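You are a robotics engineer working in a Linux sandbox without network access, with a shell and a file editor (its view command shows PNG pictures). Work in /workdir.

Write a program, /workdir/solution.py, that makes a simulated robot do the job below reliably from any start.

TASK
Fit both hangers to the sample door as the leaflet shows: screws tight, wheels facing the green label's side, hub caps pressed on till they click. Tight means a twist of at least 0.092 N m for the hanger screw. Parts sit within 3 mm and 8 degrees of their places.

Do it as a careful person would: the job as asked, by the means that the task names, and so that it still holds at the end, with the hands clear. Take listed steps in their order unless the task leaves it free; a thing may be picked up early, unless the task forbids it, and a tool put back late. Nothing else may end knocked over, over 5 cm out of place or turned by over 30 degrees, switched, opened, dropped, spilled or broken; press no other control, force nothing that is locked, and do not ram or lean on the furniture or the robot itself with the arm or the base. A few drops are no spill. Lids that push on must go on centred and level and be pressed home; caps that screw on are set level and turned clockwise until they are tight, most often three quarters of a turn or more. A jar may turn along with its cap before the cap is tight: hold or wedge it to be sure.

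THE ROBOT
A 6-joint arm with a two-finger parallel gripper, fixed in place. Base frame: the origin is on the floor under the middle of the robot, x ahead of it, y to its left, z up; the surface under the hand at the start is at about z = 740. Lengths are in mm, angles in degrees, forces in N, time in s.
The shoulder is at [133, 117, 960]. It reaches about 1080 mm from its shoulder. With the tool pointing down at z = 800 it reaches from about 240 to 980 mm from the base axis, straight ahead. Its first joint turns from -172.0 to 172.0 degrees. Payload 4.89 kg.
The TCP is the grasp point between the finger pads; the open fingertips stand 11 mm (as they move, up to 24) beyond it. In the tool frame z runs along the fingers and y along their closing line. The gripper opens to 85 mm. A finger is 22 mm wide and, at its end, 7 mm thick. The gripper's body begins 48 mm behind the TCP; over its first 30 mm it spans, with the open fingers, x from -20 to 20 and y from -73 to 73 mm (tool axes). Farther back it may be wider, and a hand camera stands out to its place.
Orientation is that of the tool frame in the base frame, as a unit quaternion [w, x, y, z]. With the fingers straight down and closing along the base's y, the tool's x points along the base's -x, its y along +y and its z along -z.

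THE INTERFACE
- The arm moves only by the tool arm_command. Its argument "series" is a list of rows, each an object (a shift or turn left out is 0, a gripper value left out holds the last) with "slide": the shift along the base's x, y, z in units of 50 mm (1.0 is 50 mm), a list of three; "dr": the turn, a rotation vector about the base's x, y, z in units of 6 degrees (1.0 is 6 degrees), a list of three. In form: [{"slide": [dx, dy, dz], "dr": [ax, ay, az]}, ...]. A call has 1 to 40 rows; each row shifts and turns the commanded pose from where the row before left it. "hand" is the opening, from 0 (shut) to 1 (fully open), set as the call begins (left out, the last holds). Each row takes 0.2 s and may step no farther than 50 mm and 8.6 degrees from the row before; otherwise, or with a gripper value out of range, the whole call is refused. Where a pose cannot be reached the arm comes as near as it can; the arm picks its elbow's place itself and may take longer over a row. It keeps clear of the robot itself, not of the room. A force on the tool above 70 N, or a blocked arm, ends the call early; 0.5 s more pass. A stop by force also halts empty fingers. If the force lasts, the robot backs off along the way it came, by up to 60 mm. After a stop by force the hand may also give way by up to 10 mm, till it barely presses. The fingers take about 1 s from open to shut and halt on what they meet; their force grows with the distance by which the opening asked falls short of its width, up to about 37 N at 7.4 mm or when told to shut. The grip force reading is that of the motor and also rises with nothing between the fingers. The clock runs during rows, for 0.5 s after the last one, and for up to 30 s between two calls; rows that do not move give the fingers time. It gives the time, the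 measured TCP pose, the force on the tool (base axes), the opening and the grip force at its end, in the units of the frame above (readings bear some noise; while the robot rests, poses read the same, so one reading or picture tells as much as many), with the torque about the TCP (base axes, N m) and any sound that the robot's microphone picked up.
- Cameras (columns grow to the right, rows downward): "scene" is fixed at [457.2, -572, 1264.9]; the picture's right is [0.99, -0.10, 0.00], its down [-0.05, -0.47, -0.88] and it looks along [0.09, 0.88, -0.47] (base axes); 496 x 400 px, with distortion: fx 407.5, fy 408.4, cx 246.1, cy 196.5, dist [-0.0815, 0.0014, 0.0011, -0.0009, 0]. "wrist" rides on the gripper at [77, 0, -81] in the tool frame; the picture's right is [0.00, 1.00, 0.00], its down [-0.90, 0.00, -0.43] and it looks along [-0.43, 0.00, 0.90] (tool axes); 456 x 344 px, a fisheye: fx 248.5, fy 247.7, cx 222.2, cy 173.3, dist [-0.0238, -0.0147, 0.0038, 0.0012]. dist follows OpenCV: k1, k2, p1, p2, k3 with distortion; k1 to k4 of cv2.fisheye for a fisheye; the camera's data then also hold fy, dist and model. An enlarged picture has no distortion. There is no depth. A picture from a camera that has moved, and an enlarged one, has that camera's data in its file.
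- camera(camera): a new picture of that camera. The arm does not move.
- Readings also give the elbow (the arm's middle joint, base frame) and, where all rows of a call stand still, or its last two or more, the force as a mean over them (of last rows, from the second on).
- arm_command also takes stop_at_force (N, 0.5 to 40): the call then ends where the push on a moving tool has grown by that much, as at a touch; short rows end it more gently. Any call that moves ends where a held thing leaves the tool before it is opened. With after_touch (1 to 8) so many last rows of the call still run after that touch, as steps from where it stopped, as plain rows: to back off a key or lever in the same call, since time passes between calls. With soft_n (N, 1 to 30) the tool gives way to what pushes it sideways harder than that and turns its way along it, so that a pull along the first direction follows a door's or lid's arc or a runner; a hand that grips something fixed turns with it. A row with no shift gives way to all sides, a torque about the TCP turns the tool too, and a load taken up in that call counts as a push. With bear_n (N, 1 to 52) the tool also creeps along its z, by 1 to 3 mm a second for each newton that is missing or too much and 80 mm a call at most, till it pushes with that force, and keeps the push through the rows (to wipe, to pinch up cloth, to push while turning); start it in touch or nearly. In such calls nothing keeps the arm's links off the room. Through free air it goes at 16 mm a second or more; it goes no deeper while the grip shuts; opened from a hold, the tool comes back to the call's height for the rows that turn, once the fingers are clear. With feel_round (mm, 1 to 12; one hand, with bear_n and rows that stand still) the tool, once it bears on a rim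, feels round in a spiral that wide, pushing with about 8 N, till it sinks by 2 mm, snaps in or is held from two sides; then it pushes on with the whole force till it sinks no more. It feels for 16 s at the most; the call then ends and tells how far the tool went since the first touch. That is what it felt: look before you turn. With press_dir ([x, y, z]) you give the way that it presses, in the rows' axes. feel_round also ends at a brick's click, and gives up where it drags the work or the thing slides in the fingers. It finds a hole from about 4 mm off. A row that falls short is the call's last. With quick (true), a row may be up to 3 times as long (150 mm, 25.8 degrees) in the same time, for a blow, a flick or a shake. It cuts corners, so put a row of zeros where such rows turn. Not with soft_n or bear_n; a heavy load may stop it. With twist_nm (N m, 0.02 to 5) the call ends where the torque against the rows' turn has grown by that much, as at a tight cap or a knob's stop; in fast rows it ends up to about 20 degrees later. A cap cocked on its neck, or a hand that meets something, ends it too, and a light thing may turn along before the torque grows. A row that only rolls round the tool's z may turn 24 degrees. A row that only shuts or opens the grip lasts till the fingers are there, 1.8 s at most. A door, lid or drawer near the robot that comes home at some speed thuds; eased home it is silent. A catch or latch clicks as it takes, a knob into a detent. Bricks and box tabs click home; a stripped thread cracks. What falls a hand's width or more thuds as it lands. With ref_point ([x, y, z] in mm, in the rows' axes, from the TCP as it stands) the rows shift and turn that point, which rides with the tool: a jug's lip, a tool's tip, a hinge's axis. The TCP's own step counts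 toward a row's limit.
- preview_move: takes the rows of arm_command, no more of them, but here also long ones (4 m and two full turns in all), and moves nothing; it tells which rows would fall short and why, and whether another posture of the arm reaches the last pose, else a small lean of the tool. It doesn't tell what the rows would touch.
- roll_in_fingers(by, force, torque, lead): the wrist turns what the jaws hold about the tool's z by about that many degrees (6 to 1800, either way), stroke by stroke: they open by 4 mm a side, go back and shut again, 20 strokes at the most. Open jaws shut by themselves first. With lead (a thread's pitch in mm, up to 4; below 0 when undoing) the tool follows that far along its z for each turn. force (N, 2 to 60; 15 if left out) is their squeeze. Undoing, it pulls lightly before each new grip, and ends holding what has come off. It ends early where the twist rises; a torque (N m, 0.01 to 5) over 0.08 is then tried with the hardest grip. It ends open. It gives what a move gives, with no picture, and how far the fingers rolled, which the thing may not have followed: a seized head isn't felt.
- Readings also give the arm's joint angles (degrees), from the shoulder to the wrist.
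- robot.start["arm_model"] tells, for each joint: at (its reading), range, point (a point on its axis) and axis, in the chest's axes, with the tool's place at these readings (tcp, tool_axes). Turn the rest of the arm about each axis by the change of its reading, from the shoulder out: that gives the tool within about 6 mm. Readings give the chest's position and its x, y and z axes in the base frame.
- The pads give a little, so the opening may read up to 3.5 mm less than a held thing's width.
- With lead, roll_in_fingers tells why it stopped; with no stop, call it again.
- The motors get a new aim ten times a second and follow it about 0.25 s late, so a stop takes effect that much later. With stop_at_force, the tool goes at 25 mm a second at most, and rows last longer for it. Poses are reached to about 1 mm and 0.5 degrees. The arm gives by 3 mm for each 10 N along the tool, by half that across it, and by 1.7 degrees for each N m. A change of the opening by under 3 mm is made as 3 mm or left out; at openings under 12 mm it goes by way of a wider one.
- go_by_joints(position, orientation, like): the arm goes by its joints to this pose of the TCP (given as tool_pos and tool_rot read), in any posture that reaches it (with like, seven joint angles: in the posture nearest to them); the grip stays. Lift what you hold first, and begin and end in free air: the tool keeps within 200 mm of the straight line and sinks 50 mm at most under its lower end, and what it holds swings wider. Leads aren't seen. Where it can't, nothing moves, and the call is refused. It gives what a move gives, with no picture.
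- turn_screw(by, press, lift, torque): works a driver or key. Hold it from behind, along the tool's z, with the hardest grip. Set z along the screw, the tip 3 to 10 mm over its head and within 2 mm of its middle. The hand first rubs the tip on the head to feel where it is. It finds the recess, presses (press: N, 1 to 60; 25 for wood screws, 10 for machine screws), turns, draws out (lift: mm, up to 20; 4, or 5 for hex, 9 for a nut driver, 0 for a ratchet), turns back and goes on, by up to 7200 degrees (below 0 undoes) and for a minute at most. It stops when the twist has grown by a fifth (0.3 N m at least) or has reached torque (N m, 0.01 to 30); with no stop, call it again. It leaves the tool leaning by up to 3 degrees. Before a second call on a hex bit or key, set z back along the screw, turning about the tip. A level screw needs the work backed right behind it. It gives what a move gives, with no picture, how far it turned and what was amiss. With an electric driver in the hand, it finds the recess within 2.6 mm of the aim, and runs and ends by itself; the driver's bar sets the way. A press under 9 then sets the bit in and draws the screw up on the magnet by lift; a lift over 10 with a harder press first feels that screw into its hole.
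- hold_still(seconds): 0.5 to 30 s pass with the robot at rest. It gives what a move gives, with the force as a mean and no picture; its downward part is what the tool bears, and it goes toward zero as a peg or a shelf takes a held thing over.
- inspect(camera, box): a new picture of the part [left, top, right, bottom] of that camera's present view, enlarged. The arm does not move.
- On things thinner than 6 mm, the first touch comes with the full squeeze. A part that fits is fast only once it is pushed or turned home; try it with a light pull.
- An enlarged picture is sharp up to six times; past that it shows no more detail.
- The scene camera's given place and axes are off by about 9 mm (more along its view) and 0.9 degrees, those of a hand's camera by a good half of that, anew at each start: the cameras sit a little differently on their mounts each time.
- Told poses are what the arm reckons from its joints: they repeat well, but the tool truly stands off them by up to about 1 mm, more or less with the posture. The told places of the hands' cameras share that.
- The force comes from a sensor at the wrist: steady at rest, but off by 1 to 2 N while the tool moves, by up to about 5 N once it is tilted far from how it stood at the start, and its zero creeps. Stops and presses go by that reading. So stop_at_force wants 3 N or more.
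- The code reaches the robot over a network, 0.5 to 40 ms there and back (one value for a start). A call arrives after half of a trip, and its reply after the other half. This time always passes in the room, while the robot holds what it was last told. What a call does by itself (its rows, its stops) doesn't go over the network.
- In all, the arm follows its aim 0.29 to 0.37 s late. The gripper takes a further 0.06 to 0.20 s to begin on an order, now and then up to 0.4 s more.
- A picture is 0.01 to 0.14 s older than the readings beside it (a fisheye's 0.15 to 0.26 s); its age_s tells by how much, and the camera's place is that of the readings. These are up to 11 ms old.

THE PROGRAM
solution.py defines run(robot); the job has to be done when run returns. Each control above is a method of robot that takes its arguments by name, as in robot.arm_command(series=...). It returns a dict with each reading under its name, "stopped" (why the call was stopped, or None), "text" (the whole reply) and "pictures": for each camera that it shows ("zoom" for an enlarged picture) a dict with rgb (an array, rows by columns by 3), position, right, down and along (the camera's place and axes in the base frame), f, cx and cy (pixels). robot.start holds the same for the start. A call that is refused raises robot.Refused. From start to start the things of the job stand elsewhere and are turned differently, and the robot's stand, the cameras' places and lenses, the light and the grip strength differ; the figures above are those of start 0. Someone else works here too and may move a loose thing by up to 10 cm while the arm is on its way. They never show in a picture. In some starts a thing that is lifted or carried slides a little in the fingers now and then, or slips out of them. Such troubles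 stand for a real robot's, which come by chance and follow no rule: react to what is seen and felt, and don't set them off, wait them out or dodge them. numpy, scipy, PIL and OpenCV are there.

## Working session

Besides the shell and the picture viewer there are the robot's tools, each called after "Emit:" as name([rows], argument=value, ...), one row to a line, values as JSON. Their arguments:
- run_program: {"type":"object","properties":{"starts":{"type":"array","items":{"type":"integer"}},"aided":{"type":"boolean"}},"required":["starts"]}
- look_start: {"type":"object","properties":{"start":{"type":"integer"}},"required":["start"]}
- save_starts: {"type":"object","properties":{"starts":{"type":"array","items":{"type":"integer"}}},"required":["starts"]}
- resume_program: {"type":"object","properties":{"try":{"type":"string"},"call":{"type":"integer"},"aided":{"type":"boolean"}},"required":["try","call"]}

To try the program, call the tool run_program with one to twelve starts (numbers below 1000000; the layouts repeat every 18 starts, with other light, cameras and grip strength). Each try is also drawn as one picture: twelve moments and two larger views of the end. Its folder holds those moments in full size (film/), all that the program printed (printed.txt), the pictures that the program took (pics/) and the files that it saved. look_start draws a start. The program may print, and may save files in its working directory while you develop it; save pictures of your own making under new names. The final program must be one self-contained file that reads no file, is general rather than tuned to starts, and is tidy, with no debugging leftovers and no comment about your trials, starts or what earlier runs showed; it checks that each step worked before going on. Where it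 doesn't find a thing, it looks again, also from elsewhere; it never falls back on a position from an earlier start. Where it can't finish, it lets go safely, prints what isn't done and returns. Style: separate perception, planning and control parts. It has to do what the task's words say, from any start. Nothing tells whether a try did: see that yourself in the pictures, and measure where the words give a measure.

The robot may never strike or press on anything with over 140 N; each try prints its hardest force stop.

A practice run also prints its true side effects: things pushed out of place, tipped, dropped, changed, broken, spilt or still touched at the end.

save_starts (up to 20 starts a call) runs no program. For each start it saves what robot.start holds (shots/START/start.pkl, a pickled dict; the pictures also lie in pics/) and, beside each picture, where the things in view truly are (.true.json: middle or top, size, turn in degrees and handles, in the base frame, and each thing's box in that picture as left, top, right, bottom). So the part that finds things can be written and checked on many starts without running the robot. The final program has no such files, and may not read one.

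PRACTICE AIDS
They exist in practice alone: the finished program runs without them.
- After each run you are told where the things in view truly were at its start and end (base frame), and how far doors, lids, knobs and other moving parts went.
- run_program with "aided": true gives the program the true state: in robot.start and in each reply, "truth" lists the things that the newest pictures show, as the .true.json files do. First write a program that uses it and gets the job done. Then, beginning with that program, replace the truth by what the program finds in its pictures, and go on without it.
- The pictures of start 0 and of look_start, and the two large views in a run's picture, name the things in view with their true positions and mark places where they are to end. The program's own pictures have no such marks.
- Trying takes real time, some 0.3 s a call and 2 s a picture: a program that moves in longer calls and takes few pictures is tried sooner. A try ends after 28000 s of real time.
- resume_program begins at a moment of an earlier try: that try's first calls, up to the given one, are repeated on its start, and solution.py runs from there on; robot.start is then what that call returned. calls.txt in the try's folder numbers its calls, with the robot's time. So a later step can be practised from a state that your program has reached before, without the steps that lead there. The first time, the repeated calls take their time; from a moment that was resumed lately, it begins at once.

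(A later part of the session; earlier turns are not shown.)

```bash
cd /workdir; wc -l src/*.py dev/*.py; cat src/a_geometry.py src/b_parts.py
```

```text
  161 src/a_geometry.py
   43 src/b_parts.py
  207 src/c_fit.py
  217 src/e_plan.py
  126 src/f_control.py
   28 dev/ba1.py
   53 dev/base.py
   47 dev/dims.py
   12 dev/e1.py
   21 dev/e2.py
   18 dev/e3.py
   24 dev/e4.py
   19 dev/lib.py
    5 dev/m1.py
    9 dev/m2.py
   29 dev/m3.py
   23 dev/m4.py
   12 dev/m5.py
    8 dev/m6.py
   13 dev/mont.py
   32 dev/off.py
   22 dev/x1.py
    8 dev/x10.py
    9 dev/x2.py
   19 dev/x3.py
    9 dev/x4.py
   11 dev/x5.py
   12 dev/x6.py
   21 dev/x7.py
   23 dev/x8.py
   30 dev/x9.py
   83 dev/xh.py
 1354 total
import itertools

import cv2
import numpy as np
from scipy import ndimage
from scipy.optimize import least_squares
from scipy.spatial import ConvexHull
from scipy.spatial.transform import Rotation

# =====================================================================================
# Geometry: poses are 4 x 4 matrices, lengths mm, angles degrees
# =====================================================================================

X, Y, Z = np.eye(3)
DOWN = np.diag([-1.0, 1.0, -1.0])


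def unit(v):
    v = np.asarray(v, float)
    return v / np.maximum(np.linalg.norm(v, axis=-1, keepdims=True), 1e-12)


def norm(v):
    return float(np.linalg.norm(v))


def rot(axis, degrees):
    return Rotation.from_rotvec(unit(axis) * np.radians(degrees)).as_matrix()


def turn_vector(R):
    return np.degrees(Rotation.from_matrix(R[:3, :3]).as_rotvec())


def pose(p=(0, 0, 0), R=None):
    T = np.eye(4)
    T[:3, 3] = p
    if R is not None:
        T[:3, :3] = R
    return T


def turned(axis, degrees):
    return pose(R=rot(axis, degrees))


def small_pose(x):
    """The pose for a shift x[:3] and a rotation vector x[3:6]."""
    return pose(x[:3], Rotation.from_rotvec(np.radians(x[3:6])).as_matrix())


def inv(T):
    return pose(-T[:3, :3].T @ T[:3, 3], T[:3, :3].T)


def carry(T, points):
    return np.asarray(points, float) @ T[:3, :3].T + T[:3, 3]


def shifted(T, d):
    return pose(T[:3, 3] + d, T[:3, :3])


def blend(A, B, t):
    w = turn_vector(B[:3, :3] @ A[:3, :3].T)
    return pose(A[:3, 3] + t * (B[:3, 3] - A[:3, 3]), small_pose(np.r_[0, 0, 0, t * w])[:3, :3] @ A[:3, :3])


def angle_between(a, b):
    return float(np.degrees(np.arccos(np.clip(unit(a) @ unit(b), -1, 1))))


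def swing(a, b):
    """The shortest rotation that takes direction a to direction b."""
    axis = np.cross(a, b)
    if norm(axis) < 1e-9:
        axis = np.cross(a, X if abs(unit(a)[0]) < 0.9 else Y)
    return rot(axis, angle_between(a, b))


def heading(v):
    return float(np.degrees(np.arctan2(v[1], v[0])))


def wrap(degrees):
    return (degrees + 180.0) % 360.0 - 180.0


def box(x, y, z):
    """Corners of a box; each argument is a (low, high) pair or a half width."""
    spans = [(-s, s) if np.isscalar(s) else s for s in (x, y, z)]
    return np.array(list(itertools.product(*spans)), float)


def ring(r, z, at=(0, 0), n=36):
    a = np.arange(n) * 2 * np.pi / n
    return np.c_[at[0] + r * np.cos(a), at[1] + r * np.sin(a), np.full(n, float(z))]


def lathe(*profile, n=36):
    return np.vstack([ring(r, z, n=n) for r, z in profile])


def frame(hx, hy, z, at=(0, 0)):
    return np.array([[-hx, -hy, z], [hx, -hy, z], [hx, hy, z], [-hx, hy, z]], float) + [at[0], at[1], 0]


class Shape:
    """A union of convex solids, with sample points along its edges and along marks on its faces."""

    def __init__(self, solids, marks=(), step=1.0):
        self.solids, self.planes, samples = [], [], []
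        for corners in solids:
            hull = ConvexHull(corners)
            self.solids.append(corners[hull.vertices])
            self.planes.append(np.unique(hull.equations.round(5), axis=0))
            normals = hull.equations[:, :3]
            for i, others in enumerate(hull.neighbors):
                for k, j in enumerate(others):
                    bend = normals[i] @ normals[j]
                    if j > i and bend < 0.99999:
                        a, b = corners[np.delete(hull.simplices[i], k)]
                        samples += self._along(a, b, normals[i], normals[j], bend < 0.9, step)
        for outline, normal in marks:
            for a, b in zip(outline, np.roll(outline, -1, axis=0)):
                samples += self._along(a, b, normal, normal, True, step)
        table = np.array(samples)
        self.points, self.tangents, self.n1, self.n2 = (table[:, i:i + 3] for i in (0, 3, 6, 9))
        self.sharp, self.lengths = table[:, 12] > 0, table[:, 13]
        self.corners = np.vstack(self.solids)
        self.middle = (self.corners.min(0) + self.corners.max(0)) / 2
        self.radius = float(np.linalg.norm(self.corners - self.middle, axis=1).max())

    @staticmethod
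    def _along(a, b, n1, n2, sharp, step):
        length = norm(b - a)
        n = max(1, round(length / step))
        return [np.r_[a + (b - a) * (i + 0.5) / n, (b - a) / length, n1, n2, sharp, length / n] for i in range(n)]

    def hides(self, points, eye, margin=-0.15):
        """Which points (own frame) have this shape between them and the eye."""
        hidden = np.zeros(len(points), bool)
        for planes in self.planes:
            height = points @ planes[:, :3].T + planes[:, 3] - margin
            rate = (eye - points) @ planes[:, :3].T
            t = -height / np.where(np.abs(rate) < 1e-9, 1e-9, rate)
            enter = np.where(rate <= -1e-9, t, 0).max(1)
            leave = np.where(rate > -1e-9, t, 1).min(1)
            hidden |= np.maximum(enter, 0) < np.minimum(leave, 1)
        return hidden

    def visible(self, eye):
        """Indices of the edge samples that show from the eye (own frame)."""
        to_eye = eye - self.points
        f1, f2 = (to_eye * self.n1).sum(1) > 0, (to_eye * self.n2).sum(1) > 0
        index = np.flatnonzero((f1 != f2) | (self.sharp & f1))
        return index[~self.hides(self.points[index], eye)]

    def distance(self, points):
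        """A lower bound of the distance of each point (own frame) from the shape."""
        return np.min([(points @ p[:, :3].T + p[:, 3]).max(1) for p in self.planes], axis=0)


# =====================================================================================
# The things of the job
# =====================================================================================

BRACKET = Shape([box(38, 13, (0, 3)), box(13, 7.5, (3, 27))],
                [(frame(10, 4.5, 27), Z)] + [(ring(3.15, z, (x, 0), 18), n) for x in (-28, 28) for z, n in ((3, Z), (0, -Z))])
POST = Shape([np.vstack([lathe((9.5, 0), (9.5, 8)), box(9.5, (-43, 0), (0, 8)), box(8.5, (-44, 0), (1, 7))]),
              lathe((6.5, 8), (6.5, 12.2)), lathe((4, 12.2), (4, 22.4)), lathe((2.8, 22.4), (2.8, 28), (1.8, 30))])
WHEEL = Shape([lathe((15.1, 0), (17, 2.2), (17, 7.8), (15.1, 10))], [(ring(4.35, 10), Z), (ring(4.35, 0), -Z)])
CAP = Shape([lathe((8, 0), (8, 9.8), (6.8, 11))])
SCREW = Shape([lathe((4.6, 0), (4.6, 2.9), (2.9, 4.1), n=24), lathe((2.45, 0), (2.45, -14.7), (1.6, -16), n=24)], step=0.6)


def rounded_box(half, low, high, r):
    """Corners of an upright square bar with rounded edges."""
    quarter = np.radians([0, 22.5, 45, 67.5, 90])
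    ball = np.array([(np.cos(a) * np.cos(b), np.sin(a) * np.cos(b), np.sin(b)) for a in quarter for b in quarter]) * r
    corners = [(ball + [half - r, half - r, 0]) * [sx, sy, sz] + [0, 0, z]
               for sx in (-1, 1) for sy in (-1, 1) for sz, z in ((-1, low + r), (1, high - r))]
    return np.unique(np.vstack(corners).round(4), axis=0)


# The driver has its origin at the tip, and the red end of its way bar along x.
DRIVER_LENGTH = 220.0
BIT = Shape([lathe((0.6, 0), (2.4, 3.5), (2.4, 14), n=16), lathe((3, 16), (3, 86), n=16)], step=1.5)
DRIVER = Shape([rounded_box(20.7, 114, DRIVER_LENGTH, 5.5), lathe((6, 86), (14, 95), (14, 114), n=24), box((-21, 31), 3.5, (99, 106.5)), *BIT.solids],
               [(frame(*half, DRIVER_LENGTH), Z) for half in ((5.2, 1.2), (1.2, 5.2))], step=1.5)
TOOL_BLOCK = Shape([box(35, 52.5, (0, 70))], [(ring(4.8, 70, n=20), Z)], step=1.5)


def finger_reach(opening):
    """How far the fingertips stand beyond the TCP."""
    return float(np.sqrt(57.5 ** 2 - ((opening - 11) / 2) ** 2) - 33.3)


def finger_boxes(opening):
    """Pad, pad holder and knuckle of both fingers, as spans in the tool frame."""
    tip, y = finger_reach(opening), opening / 2
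    one = [((-11, 11), (y, y + 7.5), (tip - 37.5, tip)), ((-7.5, 7.5), (y + 7, y + 14), (tip - 40, tip - 6.5)),
           ((-14, 14), (y + 1, y + 24), (tip - 58, tip - 38.5))]
    return one + [(x, (-y[1], -y[0]), z) for x, y, z in one]
```

```bash
cd /workdir; cat src/c_fit.py src/e_plan.py
```

```text
# =====================================================================================
# Perception: pictures and the fitting of shapes to their edges
# =====================================================================================

def camera_pose(picture):
    axes = np.c_[picture["right"], picture["down"], picture["along"]]
    return pose(picture["position"], Rotation.from_matrix(axes).as_matrix())


def lens_pixels(picture, local):
    """Pixels of points given in the camera's own axes, with the lens's distortion."""
    x, y, z = np.atleast_2d(local).T
    k = picture.get("dist", np.zeros(5))
    if picture.get("model") == "fisheye":
        r = np.maximum(np.hypot(x, y), 1e-9)
        t = np.arctan2(r, z)
        scale = t * (1 + k[0] * t ** 2 + k[1] * t ** 4 + k[2] * t ** 6 + k[3] * t ** 8) / r
    else:
        z = np.maximum(z, 1e-6)
        r2 = np.minimum((x * x + y * y) / (z * z), 2.0)
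        scale = (1 + k[0] * r2 + k[1] * r2 ** 2) / z
    return np.c_[picture["f"] * x * scale + picture["cx"], picture.get("fy", picture["f"]) * y * scale + picture["cy"]]


class View:
    """An undistorted picture, the camera's pose, and the things known to stand in its way."""

    def __init__(self, picture, tool, mount, blockers=()):
        self.rgb = np.ascontiguousarray(picture["rgb"], dtype=np.uint8)
        self.tool, self.T = tool, tool @ mount
        self.f, self.centre = picture["f"], np.array([picture["cx"], picture["cy"]])
        self.size = np.array(self.rgb.shape[1::-1])
        self.blockers = list(blockers)
        self._slopes = {}

    @property
    def eye(self):
        return self.T[:3, 3]

    def pixels(self, points):
        local = (np.asarray(points, float) - self.eye) @ self.T[:3, :3]
        return local[..., :2] / np.maximum(local[..., 2:], 1.0) * self.f + self.centre

    def rays(self, pixels):
        flat = (np.asarray(pixels, float) - self.centre) / self.f
        return np.concatenate([flat, np.ones_like(flat[..., :1])], axis=-1) @ self.T[:3, :3].T

    def on_level(self, pixels, z):
        rays = self.rays(pixels)
        return self.eye + rays * ((z - self.eye[2]) / np.minimum(rays[..., 2:], -1e-3))

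    def scale(self, point):
        """Pixels for each mm at that point."""
        return self.f / max((point - self.eye) @ self.T[:3, 2], 1.0)

    def inside(self, pixels, margin=0):
        return ((pixels >= margin) & (pixels <= self.size - 1 - margin)).all(-1)

    def blocked(self, points):
        hidden = np.zeros(len(points), bool)
        for shape, T, margin in self.blockers:
            back = inv(T)
            hidden |= shape.hides(carry(back, points), carry(back, self.eye), margin)
        return hidden

    def sample(self, image, pixels):
        pixels = np.asarray(pixels, np.float32)
        flat = pixels.reshape(-1, 2)
        padded = np.zeros((-(-len(flat) // 1024) * 1024 or 1024, 2), np.float32)
        padded[:len(flat)] = flat
        out = cv2.remap(image, padded.reshape(-1, 1024, 2), None, cv2.INTER_LINEAR, borderMode=cv2.BORDER_REPLICATE)
        return out.reshape(len(padded), -1)[:len(flat)].reshape(pixels.shape[:-1] + image.shape[2:])

    def slopes(self, blur):
        """Colour gradients in the log domain (scaled to the step's height), and their noise level."""
        if blur not in self._slopes:
            level = cv2.GaussianBlur(np.log(self.rgb.astype(np.float32) + 25), (0, 0), blur)
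            grey = level.mean(2, keepdims=True)
            level = grey + 1.5 * (level - grey)
            gain = 2.5 * np.hypot(blur, 1.0) / 8 / np.sqrt(3)
            gx, gy = (cv2.Sobel(level, cv2.CV_32F, *d, scale=gain) for d in ((1, 0), (0, 1)))
            self._slopes[blur] = gx, gy, float(np.median(np.sqrt((gx * gx + gy * gy).sum(2))))
        return self._slopes[blur]

    def edge_strength(self, pixels, normals, blur):
        """0 to 1: how clearly an edge with these normals passes through these pixels."""
        gx, gy, noise = self.slopes(blur)
        gx, gy = self.sample(gx, pixels), self.sample(gy, pixels)
        nx, ny = normals[..., :1].astype(np.float32), normals[..., 1:].astype(np.float32)
        across = np.sqrt(np.square(gx * nx + gy * ny).sum(-1))
        along = np.sqrt(np.square(gy * nx - gx * ny).sum(-1))
        step = np.maximum(across - along - 0.5 * noise, 0)
        return step / (step + 0.05 + noise) * self.inside(pixels, 2)

    def outline(self, shape, T):
        """The edge samples of a shape that show here: own-frame points, pixels, normals and weights."""
        index = shape.visible(carry(inv(T), self.eye))
        index = index[~self.blocked(carry(T, shape.points[index]))]
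        points = carry(T, shape.points[index])
        pixels = self.pixels(points)
        run = self.pixels(points + shape.tangents[index] @ T[:3, :3].T * shape.lengths[index, None]) - pixels
        keep = self.inside(pixels, 3)
        normals = unit(run[keep, ::-1] * [1, -1])
        return shape.points[index[keep]], pixels[keep], normals, np.linalg.norm(run[keep], axis=1)

    def silhouette(self, shape, T, grow=0):
        mask = np.zeros(self.rgb.shape[:2], np.uint8)
        for solid in shape.solids:
            points = carry(T, solid)
            if ((points - self.eye) @ self.T[:3, 2]).max() > 1:
                corners = np.clip(self.pixels(points), -3e4, 3e4).round().astype(np.int32)
                cv2.fillConvexPoly(mask, cv2.convexHull(corners), 1)
        return grown(mask, grow)


def grown(mask, pixels):
    """The mask widened by so many pixels, or narrowed where negative."""
    mask = mask.astype(np.uint8)
    if pixels > 0:
        return cv2.distanceTransform(1 - mask, cv2.DIST_L2, 3) <= pixels
    if pixels < 0:
        return cv2.distanceTransform(mask, cv2.DIST_L2, 3) > -pixels
    return mask > 0


def match_edges(view, shape, T, reach):
    """For each edge sample, the likeliest picture edge within reach (mm) across it."""
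    points, pixels, normals, lengths = view.outline(shape, T)
    scale = view.scale(carry(T, shape.middle))
    span = max(reach * scale, 2.0)
    steps = np.arange(-np.ceil(span) - 1, np.ceil(span) + 1.5)
    blur = 1.0 if span < 8 else 1.6
    profile = view.edge_strength(pixels[:, None] + steps[:, None] * normals[:, None], normals[:, None], blur)
    before, here, after = profile[:, :-2], profile[:, 1:-1], profile[:, 2:]
    merit = here * (here >= before) * (here > after) * np.exp(-(steps[1:-1] / span) ** 2)
    best = merit.argmax(1) if len(points) else np.zeros(0, int)
    a, b, c = (v[np.arange(len(best)), best] for v in (before, here, after))
    offset = steps[1:-1][best] + np.clip(0.5 * (a - c) / np.minimum(a - 2 * b + c, -1e-6), -0.5, 0.5)
    found = merit.max(1, initial=0) > 0.05
    weights = b * lengths / scale
    return points[found], (pixels + offset[:, None] * normals)[found], normals[found], weights[found], scale


def edge_misfit(view, T, matches):
    points, targets, normals, _, scale = matches
    return ((view.pixels(carry(T, points)) - targets) * normals).sum(1) / scale


def edge_score(views, shape, T):
    """Mean strength of the picture's edges along the shape's outline, and that outline's length in mm."""
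    total = length = 0.0
    for view in views:
        _, pixels, normals, lengths = view.outline(shape, T)
        scale = view.scale(carry(T, shape.middle))
        steps = np.array([-1.0, 0.0, 1.0]) * max(0.7, 0.12 * scale)
        near = pixels[:, None] + steps[:, None] * normals[:, None]
        total += view.edge_strength(near, normals[:, None], 1.0).max(1, initial=0) @ lengths / scale
        length += lengths.sum() / scale
    return total / max(length, 1e-6), length


def fit_pose(views, shape, T, spread, axes=np.eye(3), reaches=(2.0, 1.2, 0.7, 0.4, 0.3)):
    """Refine a pose. spread: how far it may plausibly shift along and turn about the given axes."""
    spread = np.asarray(spread, float)
    free = np.flatnonzero(spread > 0)
    pivot = pose(carry(T, shape.middle), axes)
    local = inv(pivot) @ T

    def at(x):
        return pivot @ small_pose(x) @ local

    x = np.zeros(6)
    for reach in reaches:
        matches = [match_edges(view, shape, at(x), reach) for view in views]
        weights = np.concatenate([m[3] for m in matches])
        if len(weights) < 6:
            break

        def misfit(x):
            moved = at(x)
            return np.concatenate([edge_misfit(view, moved, m) for view, m in zip(views, matches)])

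        slope = np.array([misfit(x + 0.01 * np.eye(6)[i]) - misfit(x) for i in free]).T / 0.01
        for _ in range(4):
            error = misfit(x)
            w = weights / (1 + (error / (0.35 * reach)) ** 2) / 0.3 ** 2
            prior = 1 / spread[free] ** 2
            x[free] -= np.linalg.solve((slope.T * w) @ slope + np.diag(prior), slope.T @ (w * error) + prior * x[free])
    return at(x)


def slide_search(view, shape, T, u, v, reach, step):
    """The best shift of a pose along two directions, by the strength of the edges met, and its score."""
    _, pixels, normals, lengths = view.outline(shape, T)
    if len(pixels) < 6:
        return T, 0.0
    thin = slice(None, None, max(1, len(pixels) // 110))
    pixels, normals, lengths = pixels[thin], normals[thin], lengths[thin]
    middle = carry(T, shape.middle)
    ticks = [np.arange(-(r // step), r // step + 1) * step for r in np.broadcast_to(reach, 2)]
    shifts = (ticks[0][:, None, None] * u + ticks[1][None, :, None] * v).reshape(-1, 3)
    moves = view.pixels(middle + shifts) - view.pixels(middle)
    blur = float(np.clip(round(0.5 * step * view.scale(middle)), 1, 4))
    scores = view.edge_strength(pixels + moves[:, None], normals[None], blur) @ lengths / lengths.sum()
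    return shifted(T, shifts[scores.argmax()]), float(scores.max())


# =====================================================================================
# Planning: the arm's joints, clearances and routes
# =====================================================================================

def axis_turns(axis, degrees):
    return Rotation.from_rotvec(np.radians(degrees)[:, None] * axis).as_matrix()


class Kinematics:
    """Closed-form joints of the arm, elbow up and wrist as at the start."""

    def __init__(self, start):
        model = start["arm_model"]
        chest, axes = np.array(start["chest position"]), np.array(model["axis"])
        points = np.array(model["point"]) + chest
        self.foot = points[0]
        self.offsets = (points - self.foot) @ axes[1]
        flat = points - self.offsets[:, None] * axes[1]
        self.upper, self.fore = norm(flat[3] - flat[1]), norm(flat[4] - flat[3])
        self.neck = float((points[5] - points[6]) @ axes[5])
        self.hand = float((model["tcp"] + chest - points[5]) @ axes[6])
        self.limits = np.delete(np.array(model["range"]), 2, axis=0)

    def joints(self, poses):
        """Joint angles for each pose; not a number where it is out of reach."""
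        tool_x, tool_z = poses[:, :3, 0], poses[:, :3, 2]
        centre = poses[:, :3, 3] - self.hand * tool_z - self.foot
        with np.errstate(invalid="ignore", divide="ignore"):
            q1 = np.arctan2(centre[:, 1], centre[:, 0]) - np.arcsin(self.offsets[5] / np.hypot(*centre[:, :2].T))
            out, side = np.c_[np.cos(q1), np.sin(q1), 0 * q1], np.c_[-np.sin(q1), np.cos(q1), 0 * q1]
            roll = np.arcsin(-(tool_z * side).sum(1))
            pitch = np.arctan2(-(tool_z * out).sum(1), -tool_z[:, 2])
            neck = np.cos(pitch)[:, None] * out - np.sin(pitch)[:, None] * Z
            wrist = centre - self.neck * neck
            r, z = (wrist * out).sum(1), wrist[:, 2]
            q3 = np.arccos((r * r + z * z - self.upper ** 2 - self.fore ** 2) / (2 * self.upper * self.fore))
            q2 = np.arctan2(r, z) - np.arctan2(self.fore * np.sin(q3), self.upper + self.fore * np.cos(q3))
            q6 = np.arctan2((tool_x * np.cross(neck, tool_z)).sum(1), -(tool_x * neck).sum(1))
        return np.degrees(np.c_[q1, q2, q3, q2 + q3 - pitch, roll + np.pi / 2, q6])

    @staticmethod
    def wrist_axes(q):
        return axis_turns(Z, q[:, 0]) @ axis_turns(Y, q[:, 1] + q[:, 2] - q[:, 3])

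    def orientation(self, q):
        return self.wrist_axes(q) @ axis_turns(-X, q[:, 4] - 90) @ DOWN @ axis_turns(Z, q[:, 5])

    def slack(self, q):
        """How many degrees each posture keeps from joint limits and from awkward postures."""
        room = np.minimum(q - self.limits[:, 0], self.limits[:, 1] - q).min(1)
        awkward = np.min([q[:, 2] - 15, q[:, 4] - 15, 160 - q[:, 2], q[:, 3] + 20, 195 - q[:, 3]], axis=0)
        return np.nan_to_num(np.minimum(room, awkward), nan=-90)

    def links(self, q):
        """Boxes round the upper arm, the forearm and two wrist housings."""
        turn = axis_turns(Z, q[:, 0])
        upper, fore, wrist = turn @ axis_turns(Y, q[:, 1]), turn @ axis_turns(Y, q[:, 1] + q[:, 2]), self.wrist_axes(q)
        elbow = self.foot + self.upper * upper[:, :, 2]
        end, side = elbow + self.fore * fore[:, :, 2], turn[:, :, 1]
        centres = [(self.foot + elbow) / 2 + self.offsets[1] * side, (elbow + end) / 2 + self.offsets[3] * side,
                   end + 30 * side, end + self.offsets[5] * side + 15 * wrist[:, :, 0]]
        halves = [(60, 65, self.upper / 2 + 60), (48, 55, self.fore / 2 + 42), (45, 75, 45), (75, 45, 45)]
        return np.stack(centres, 1), np.stack([upper, fore, wrist, wrist], 1), np.array(halves, float)


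class Boxes:
    """A set of oriented boxes."""

    def __init__(self, centres=(), axes=(), halves=()):
        self.centres, self.halves = np.reshape(centres, (-1, 3)), np.reshape(halves, (-1, 3))
        self.axes = np.reshape(axes, (-1, 3, 3))

    @staticmethod
    def round(*clouds, grow=0.0):
        low, high = (np.array([f(c, axis=0) for c in clouds]) for f in (np.min, np.max))
        return Boxes((low + high) / 2, [np.eye(3)] * len(clouds), (high - low) / 2 + grow)

    def at(self, T):
        return Boxes(carry(T, self.centres), T[:3, :3] @ self.axes, self.halves)

    def __add__(self, other):
        return Boxes(*(np.concatenate([getattr(self, k), getattr(other, k)]) for k in ("centres", "axes", "halves")))

    def gaps(self, centres, axes, halves, far=40.0):
        """For each of the given boxes, a lower bound of its distance from this set (far at the most)."""
        local = np.einsum("noi,oij->noj", centres[:, None] - self.centres, self.axes)
        rough = np.linalg.norm(np.maximum(np.abs(local) - self.halves, 0), axis=2) - np.linalg.norm(halves, axis=1)[:, None]
        n, o = np.nonzero(rough < far)
        C = np.swapaxes(self.axes[o], 1, 2) @ axes[n]
        A, t, mine, theirs = np.abs(C), local[n, o], self.halves[o], halves[n]
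        gap = np.maximum((np.abs(t) - mine - np.einsum("mij,mj->mi", A, theirs)).max(1),
                         (np.abs(np.einsum("mij,mi->mj", C, t)) - theirs - np.einsum("mij,mi->mj", A, mine)).max(1))
        a, b = [1, 2, 0], [2, 0, 1]
        apart = (np.abs(t[:, b, None] * C[:, a] - t[:, a, None] * C[:, b]) - mine[:, a, None] * A[:, b] - mine[:, b, None] * A[:, a]
                 - theirs[:, None, a] * A[:, :, b] - theirs[:, None, b] * A[:, :, a])
        length = np.sqrt(np.maximum(1 - C * C, 1e-9))
        gap = np.maximum(gap, np.where(length > 0.02, apart / length, -far).max((1, 2)))
        out = np.full(len(centres), far)
        np.minimum.at(out, n, gap)
        return out

    def hide(self, points, eye):
        """Which points have one of the boxes between them and the eye."""
        start = np.einsum("noi,oij->noj", points[:, None] - self.centres, self.axes)
        run = np.einsum("noi,oij->noj", np.broadcast_to((eye - points)[:, None], start.shape), self.axes)
        run = np.where(np.abs(run) < 1e-9, 1e-9, run)
        a, b = (-self.halves - start) / run, (self.halves - start) / run
        return (np.maximum(np.minimum(a, b).max(2), 0) < np.minimum(np.maximum(a, b).min(2), 1)).any(1)


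def hand_boxes(opening):
    """The fingers, the gripper's body, the camera and the last wrist link, in the tool frame."""
    width = 62 + 11 * opening / 85
    links = [box(20, width, (-95, -45)), box(20, min(width, opening / 2 + 38), (-45, finger_reach(opening) - 54))]
    body = [box(38, 38, (-200, -92)), box((-56, -32), 17, (-127, -88)), box((63, 103), 14, (-124, -84)),
            box((35, 70), 8, (-132, -100)), box(42, 42, (-300, -200))]
    return Boxes.round(*(box(*spans) for spans in finger_boxes(opening))) + Boxes.round(*links, grow=1) + Boxes.round(*body, grow=4)


class Planner:
    """Knows what stands in the room, and finds poses and routes that keep clear of it."""

    def __init__(self, kinematics, table):
        self.kinematics, self.table = kinematics, table
        self.things = {"stand": Boxes.round(box((-300, 175), 200, (0, 810)), box((-30, 150), 90, (810, 1040)))}

    def obstacles(self, without=()):
        return sum((boxes for name, boxes in self.things.items() if name not in without), Boxes())

    def clearance(self, poses, body, without=(), table_margin=0.0):
        """For each tool pose, the least gap between the arm with this body and the room; negative out of reach."""
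        poses = np.reshape(poses, (-1, 4, 4))
        q = self.kinematics.joints(poses)
        ok = self.kinematics.slack(q) > 2
        out = np.full(len(poses), -99.0)
        if not ok.any():
            return out
        poses, n = poses[ok], int(ok.sum())
        centres = np.einsum("nij,bj->nbi", poses[:, :3, :3], body.centres) + poses[:, None, :3, 3]
        hand = centres, poses[:, None, :3, :3] @ body.axes, body.halves
        least = []
        for (centres, axes, halves), skip, spare in ((hand, without, 0), (self.kinematics.links(q[ok]), ("stand",), 8)):
            halves = np.broadcast_to(halves, centres.shape)
            gaps = self.obstacles(skip).gaps(centres.reshape(-1, 3), axes.reshape(-1, 3, 3), halves.reshape(-1, 3))
            height = centres[..., 2] - (np.abs(axes[..., 2, :]) * halves).sum(2) - self.table
            least += [gaps.reshape(n, -1).min(1) - spare, height.min(1) - spare + (0 if spare else table_margin)]
        out[ok] = np.min(least, axis=0)
        return out

    def line(self, A, B, step=10.0):
        """Poses from A to B: the TCP on a straight line, the tool turned so that no joint passes its end."""
        qa, qb = self.kinematics.joints(np.array([A, B]))
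        if not np.isfinite([qa, qb]).all():
            return np.array([blend(A, B, t) for t in np.linspace(0, 1, 2 + int(norm(B[:3, 3] - A[:3, 3]) / step))])
        direct = norm(turn_vector(B @ inv(A)))
        around = norm(np.r_[(qb - qa)[4], (qb - qa)[5] - (qb - qa)[0], (qb - qa)[1:4] @ [1, 1, -1]])
        t = np.linspace(0, 1, 2 + int(max(norm(B[:3, 3] - A[:3, 3]), 3.9 * max(direct, around)) / step))[:, None]
        poses = np.tile(np.eye(4), (len(t), 1, 1))
        poses[:, :3, 3] = A[:3, 3] + t * (B[:3, 3] - A[:3, 3])
        if around < 150 and around < 1.3 * direct + 15:
            poses[:, :3, :3] = Rotation.from_rotvec(t * np.radians(turn_vector(B @ inv(A)))).as_matrix() @ A[:3, :3]
            if self.smooth(poses):
                return poses
        poses[:, :3, :3] = self.kinematics.orientation(qa + t * (qb - qa))
        return poses

    def smooth(self, poses):
        q = self.kinematics.joints(poses)
        return bool(np.isfinite(q).all() and np.abs(np.diff(q, axis=0)).max() < 20 and self.kinematics.slack(q).min() > 0)

    def ways(self, A, B):
        """Lists of corner poses between A and B, the lowest and shortest first."""
        def raised(T, z):
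            return pose([*T[:2, 3], max(z, T[2, 3])], T[:3, :3])

        def upright(T, z):
            q = self.kinematics.joints(T[None])
            q[:, 3], q[:, 4], q[:, 5] = q[:, 1] + q[:, 2], 90, np.clip(q[:, 5], -120, 120)
            return pose([*T[:2, 3], z], self.kinematics.orientation(np.nan_to_num(q))[0])

        yield []
        top = max(A[2, 3], B[2, 3])
        heights = [top] + [z for z in self.table + np.array([90, 130, 170, 210, 260, 310, 370, 440, 520]) if z > top + 10]
        for z in heights:
            yield [raised(A, z), raised(B, z)]
            yield [raised(A, z), pose(raised(B, z)[:3, 3], A[:3, :3]), raised(B, z)]
            yield [raised(A, z), pose(raised(A, z)[:3, 3], B[:3, :3]), raised(B, z)]
        for z in heights:
            yield [raised(A, z), upright(A, z), upright(B, z), raised(B, z)]
            backs = [shifted(T, -60 * T[:3, 2]) for T in (A, B)]
            yield [backs[0], raised(backs[0], z), raised(backs[1], z), backs[1]]
            yield [backs[0], upright(backs[0], z), upright(backs[1], z), backs[1]]
        chance = np.random.default_rng(0)
        for _ in range(60):
            z = chance.choice(heights)
            middle = upright(blend(A, B, chance.random()), z)
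            middle = pose(middle[:3, 3] + chance.normal(0, 120, 3) * [1, 1, 0], rot(Z, chance.normal(0, 40)) @ middle[:3, :3])
            yield [raised(A, chance.choice(heights)), middle, raised(B, chance.choice(heights))]

    def route(self, A, B, body, without=(), margin=14.0):
        """Straight legs (arrays of poses) that lead from A to B, or None."""
        ends = self.clearance([A, B], body, without)
        if ends[1] < 0:
            return None
        for corners in self.ways(A, B):
            stops = [A] + [T for before, T in zip([A] + corners, corners + [B]) if not np.allclose(before, T, atol=1e-3)]
            legs = [self.line(*pair) for pair in zip(stops, stops[1:])]
            if not legs:
                return []
            poses = np.concatenate(legs)
            gone = np.r_[0, np.cumsum(np.linalg.norm(np.diff(poses[:, :3, 3], axis=0), axis=1))]
            wanted = np.minimum(margin, np.minimum(ends[0] + 0.15 * np.maximum(gone - 30, 0), ends[1] + 0.15 * np.maximum(gone[-1] - gone - 30, 0)))
            if self.smooth(poses) and (self.clearance(poses, body, without) >= wanted - 0.6).all():
                return legs
        return None
```

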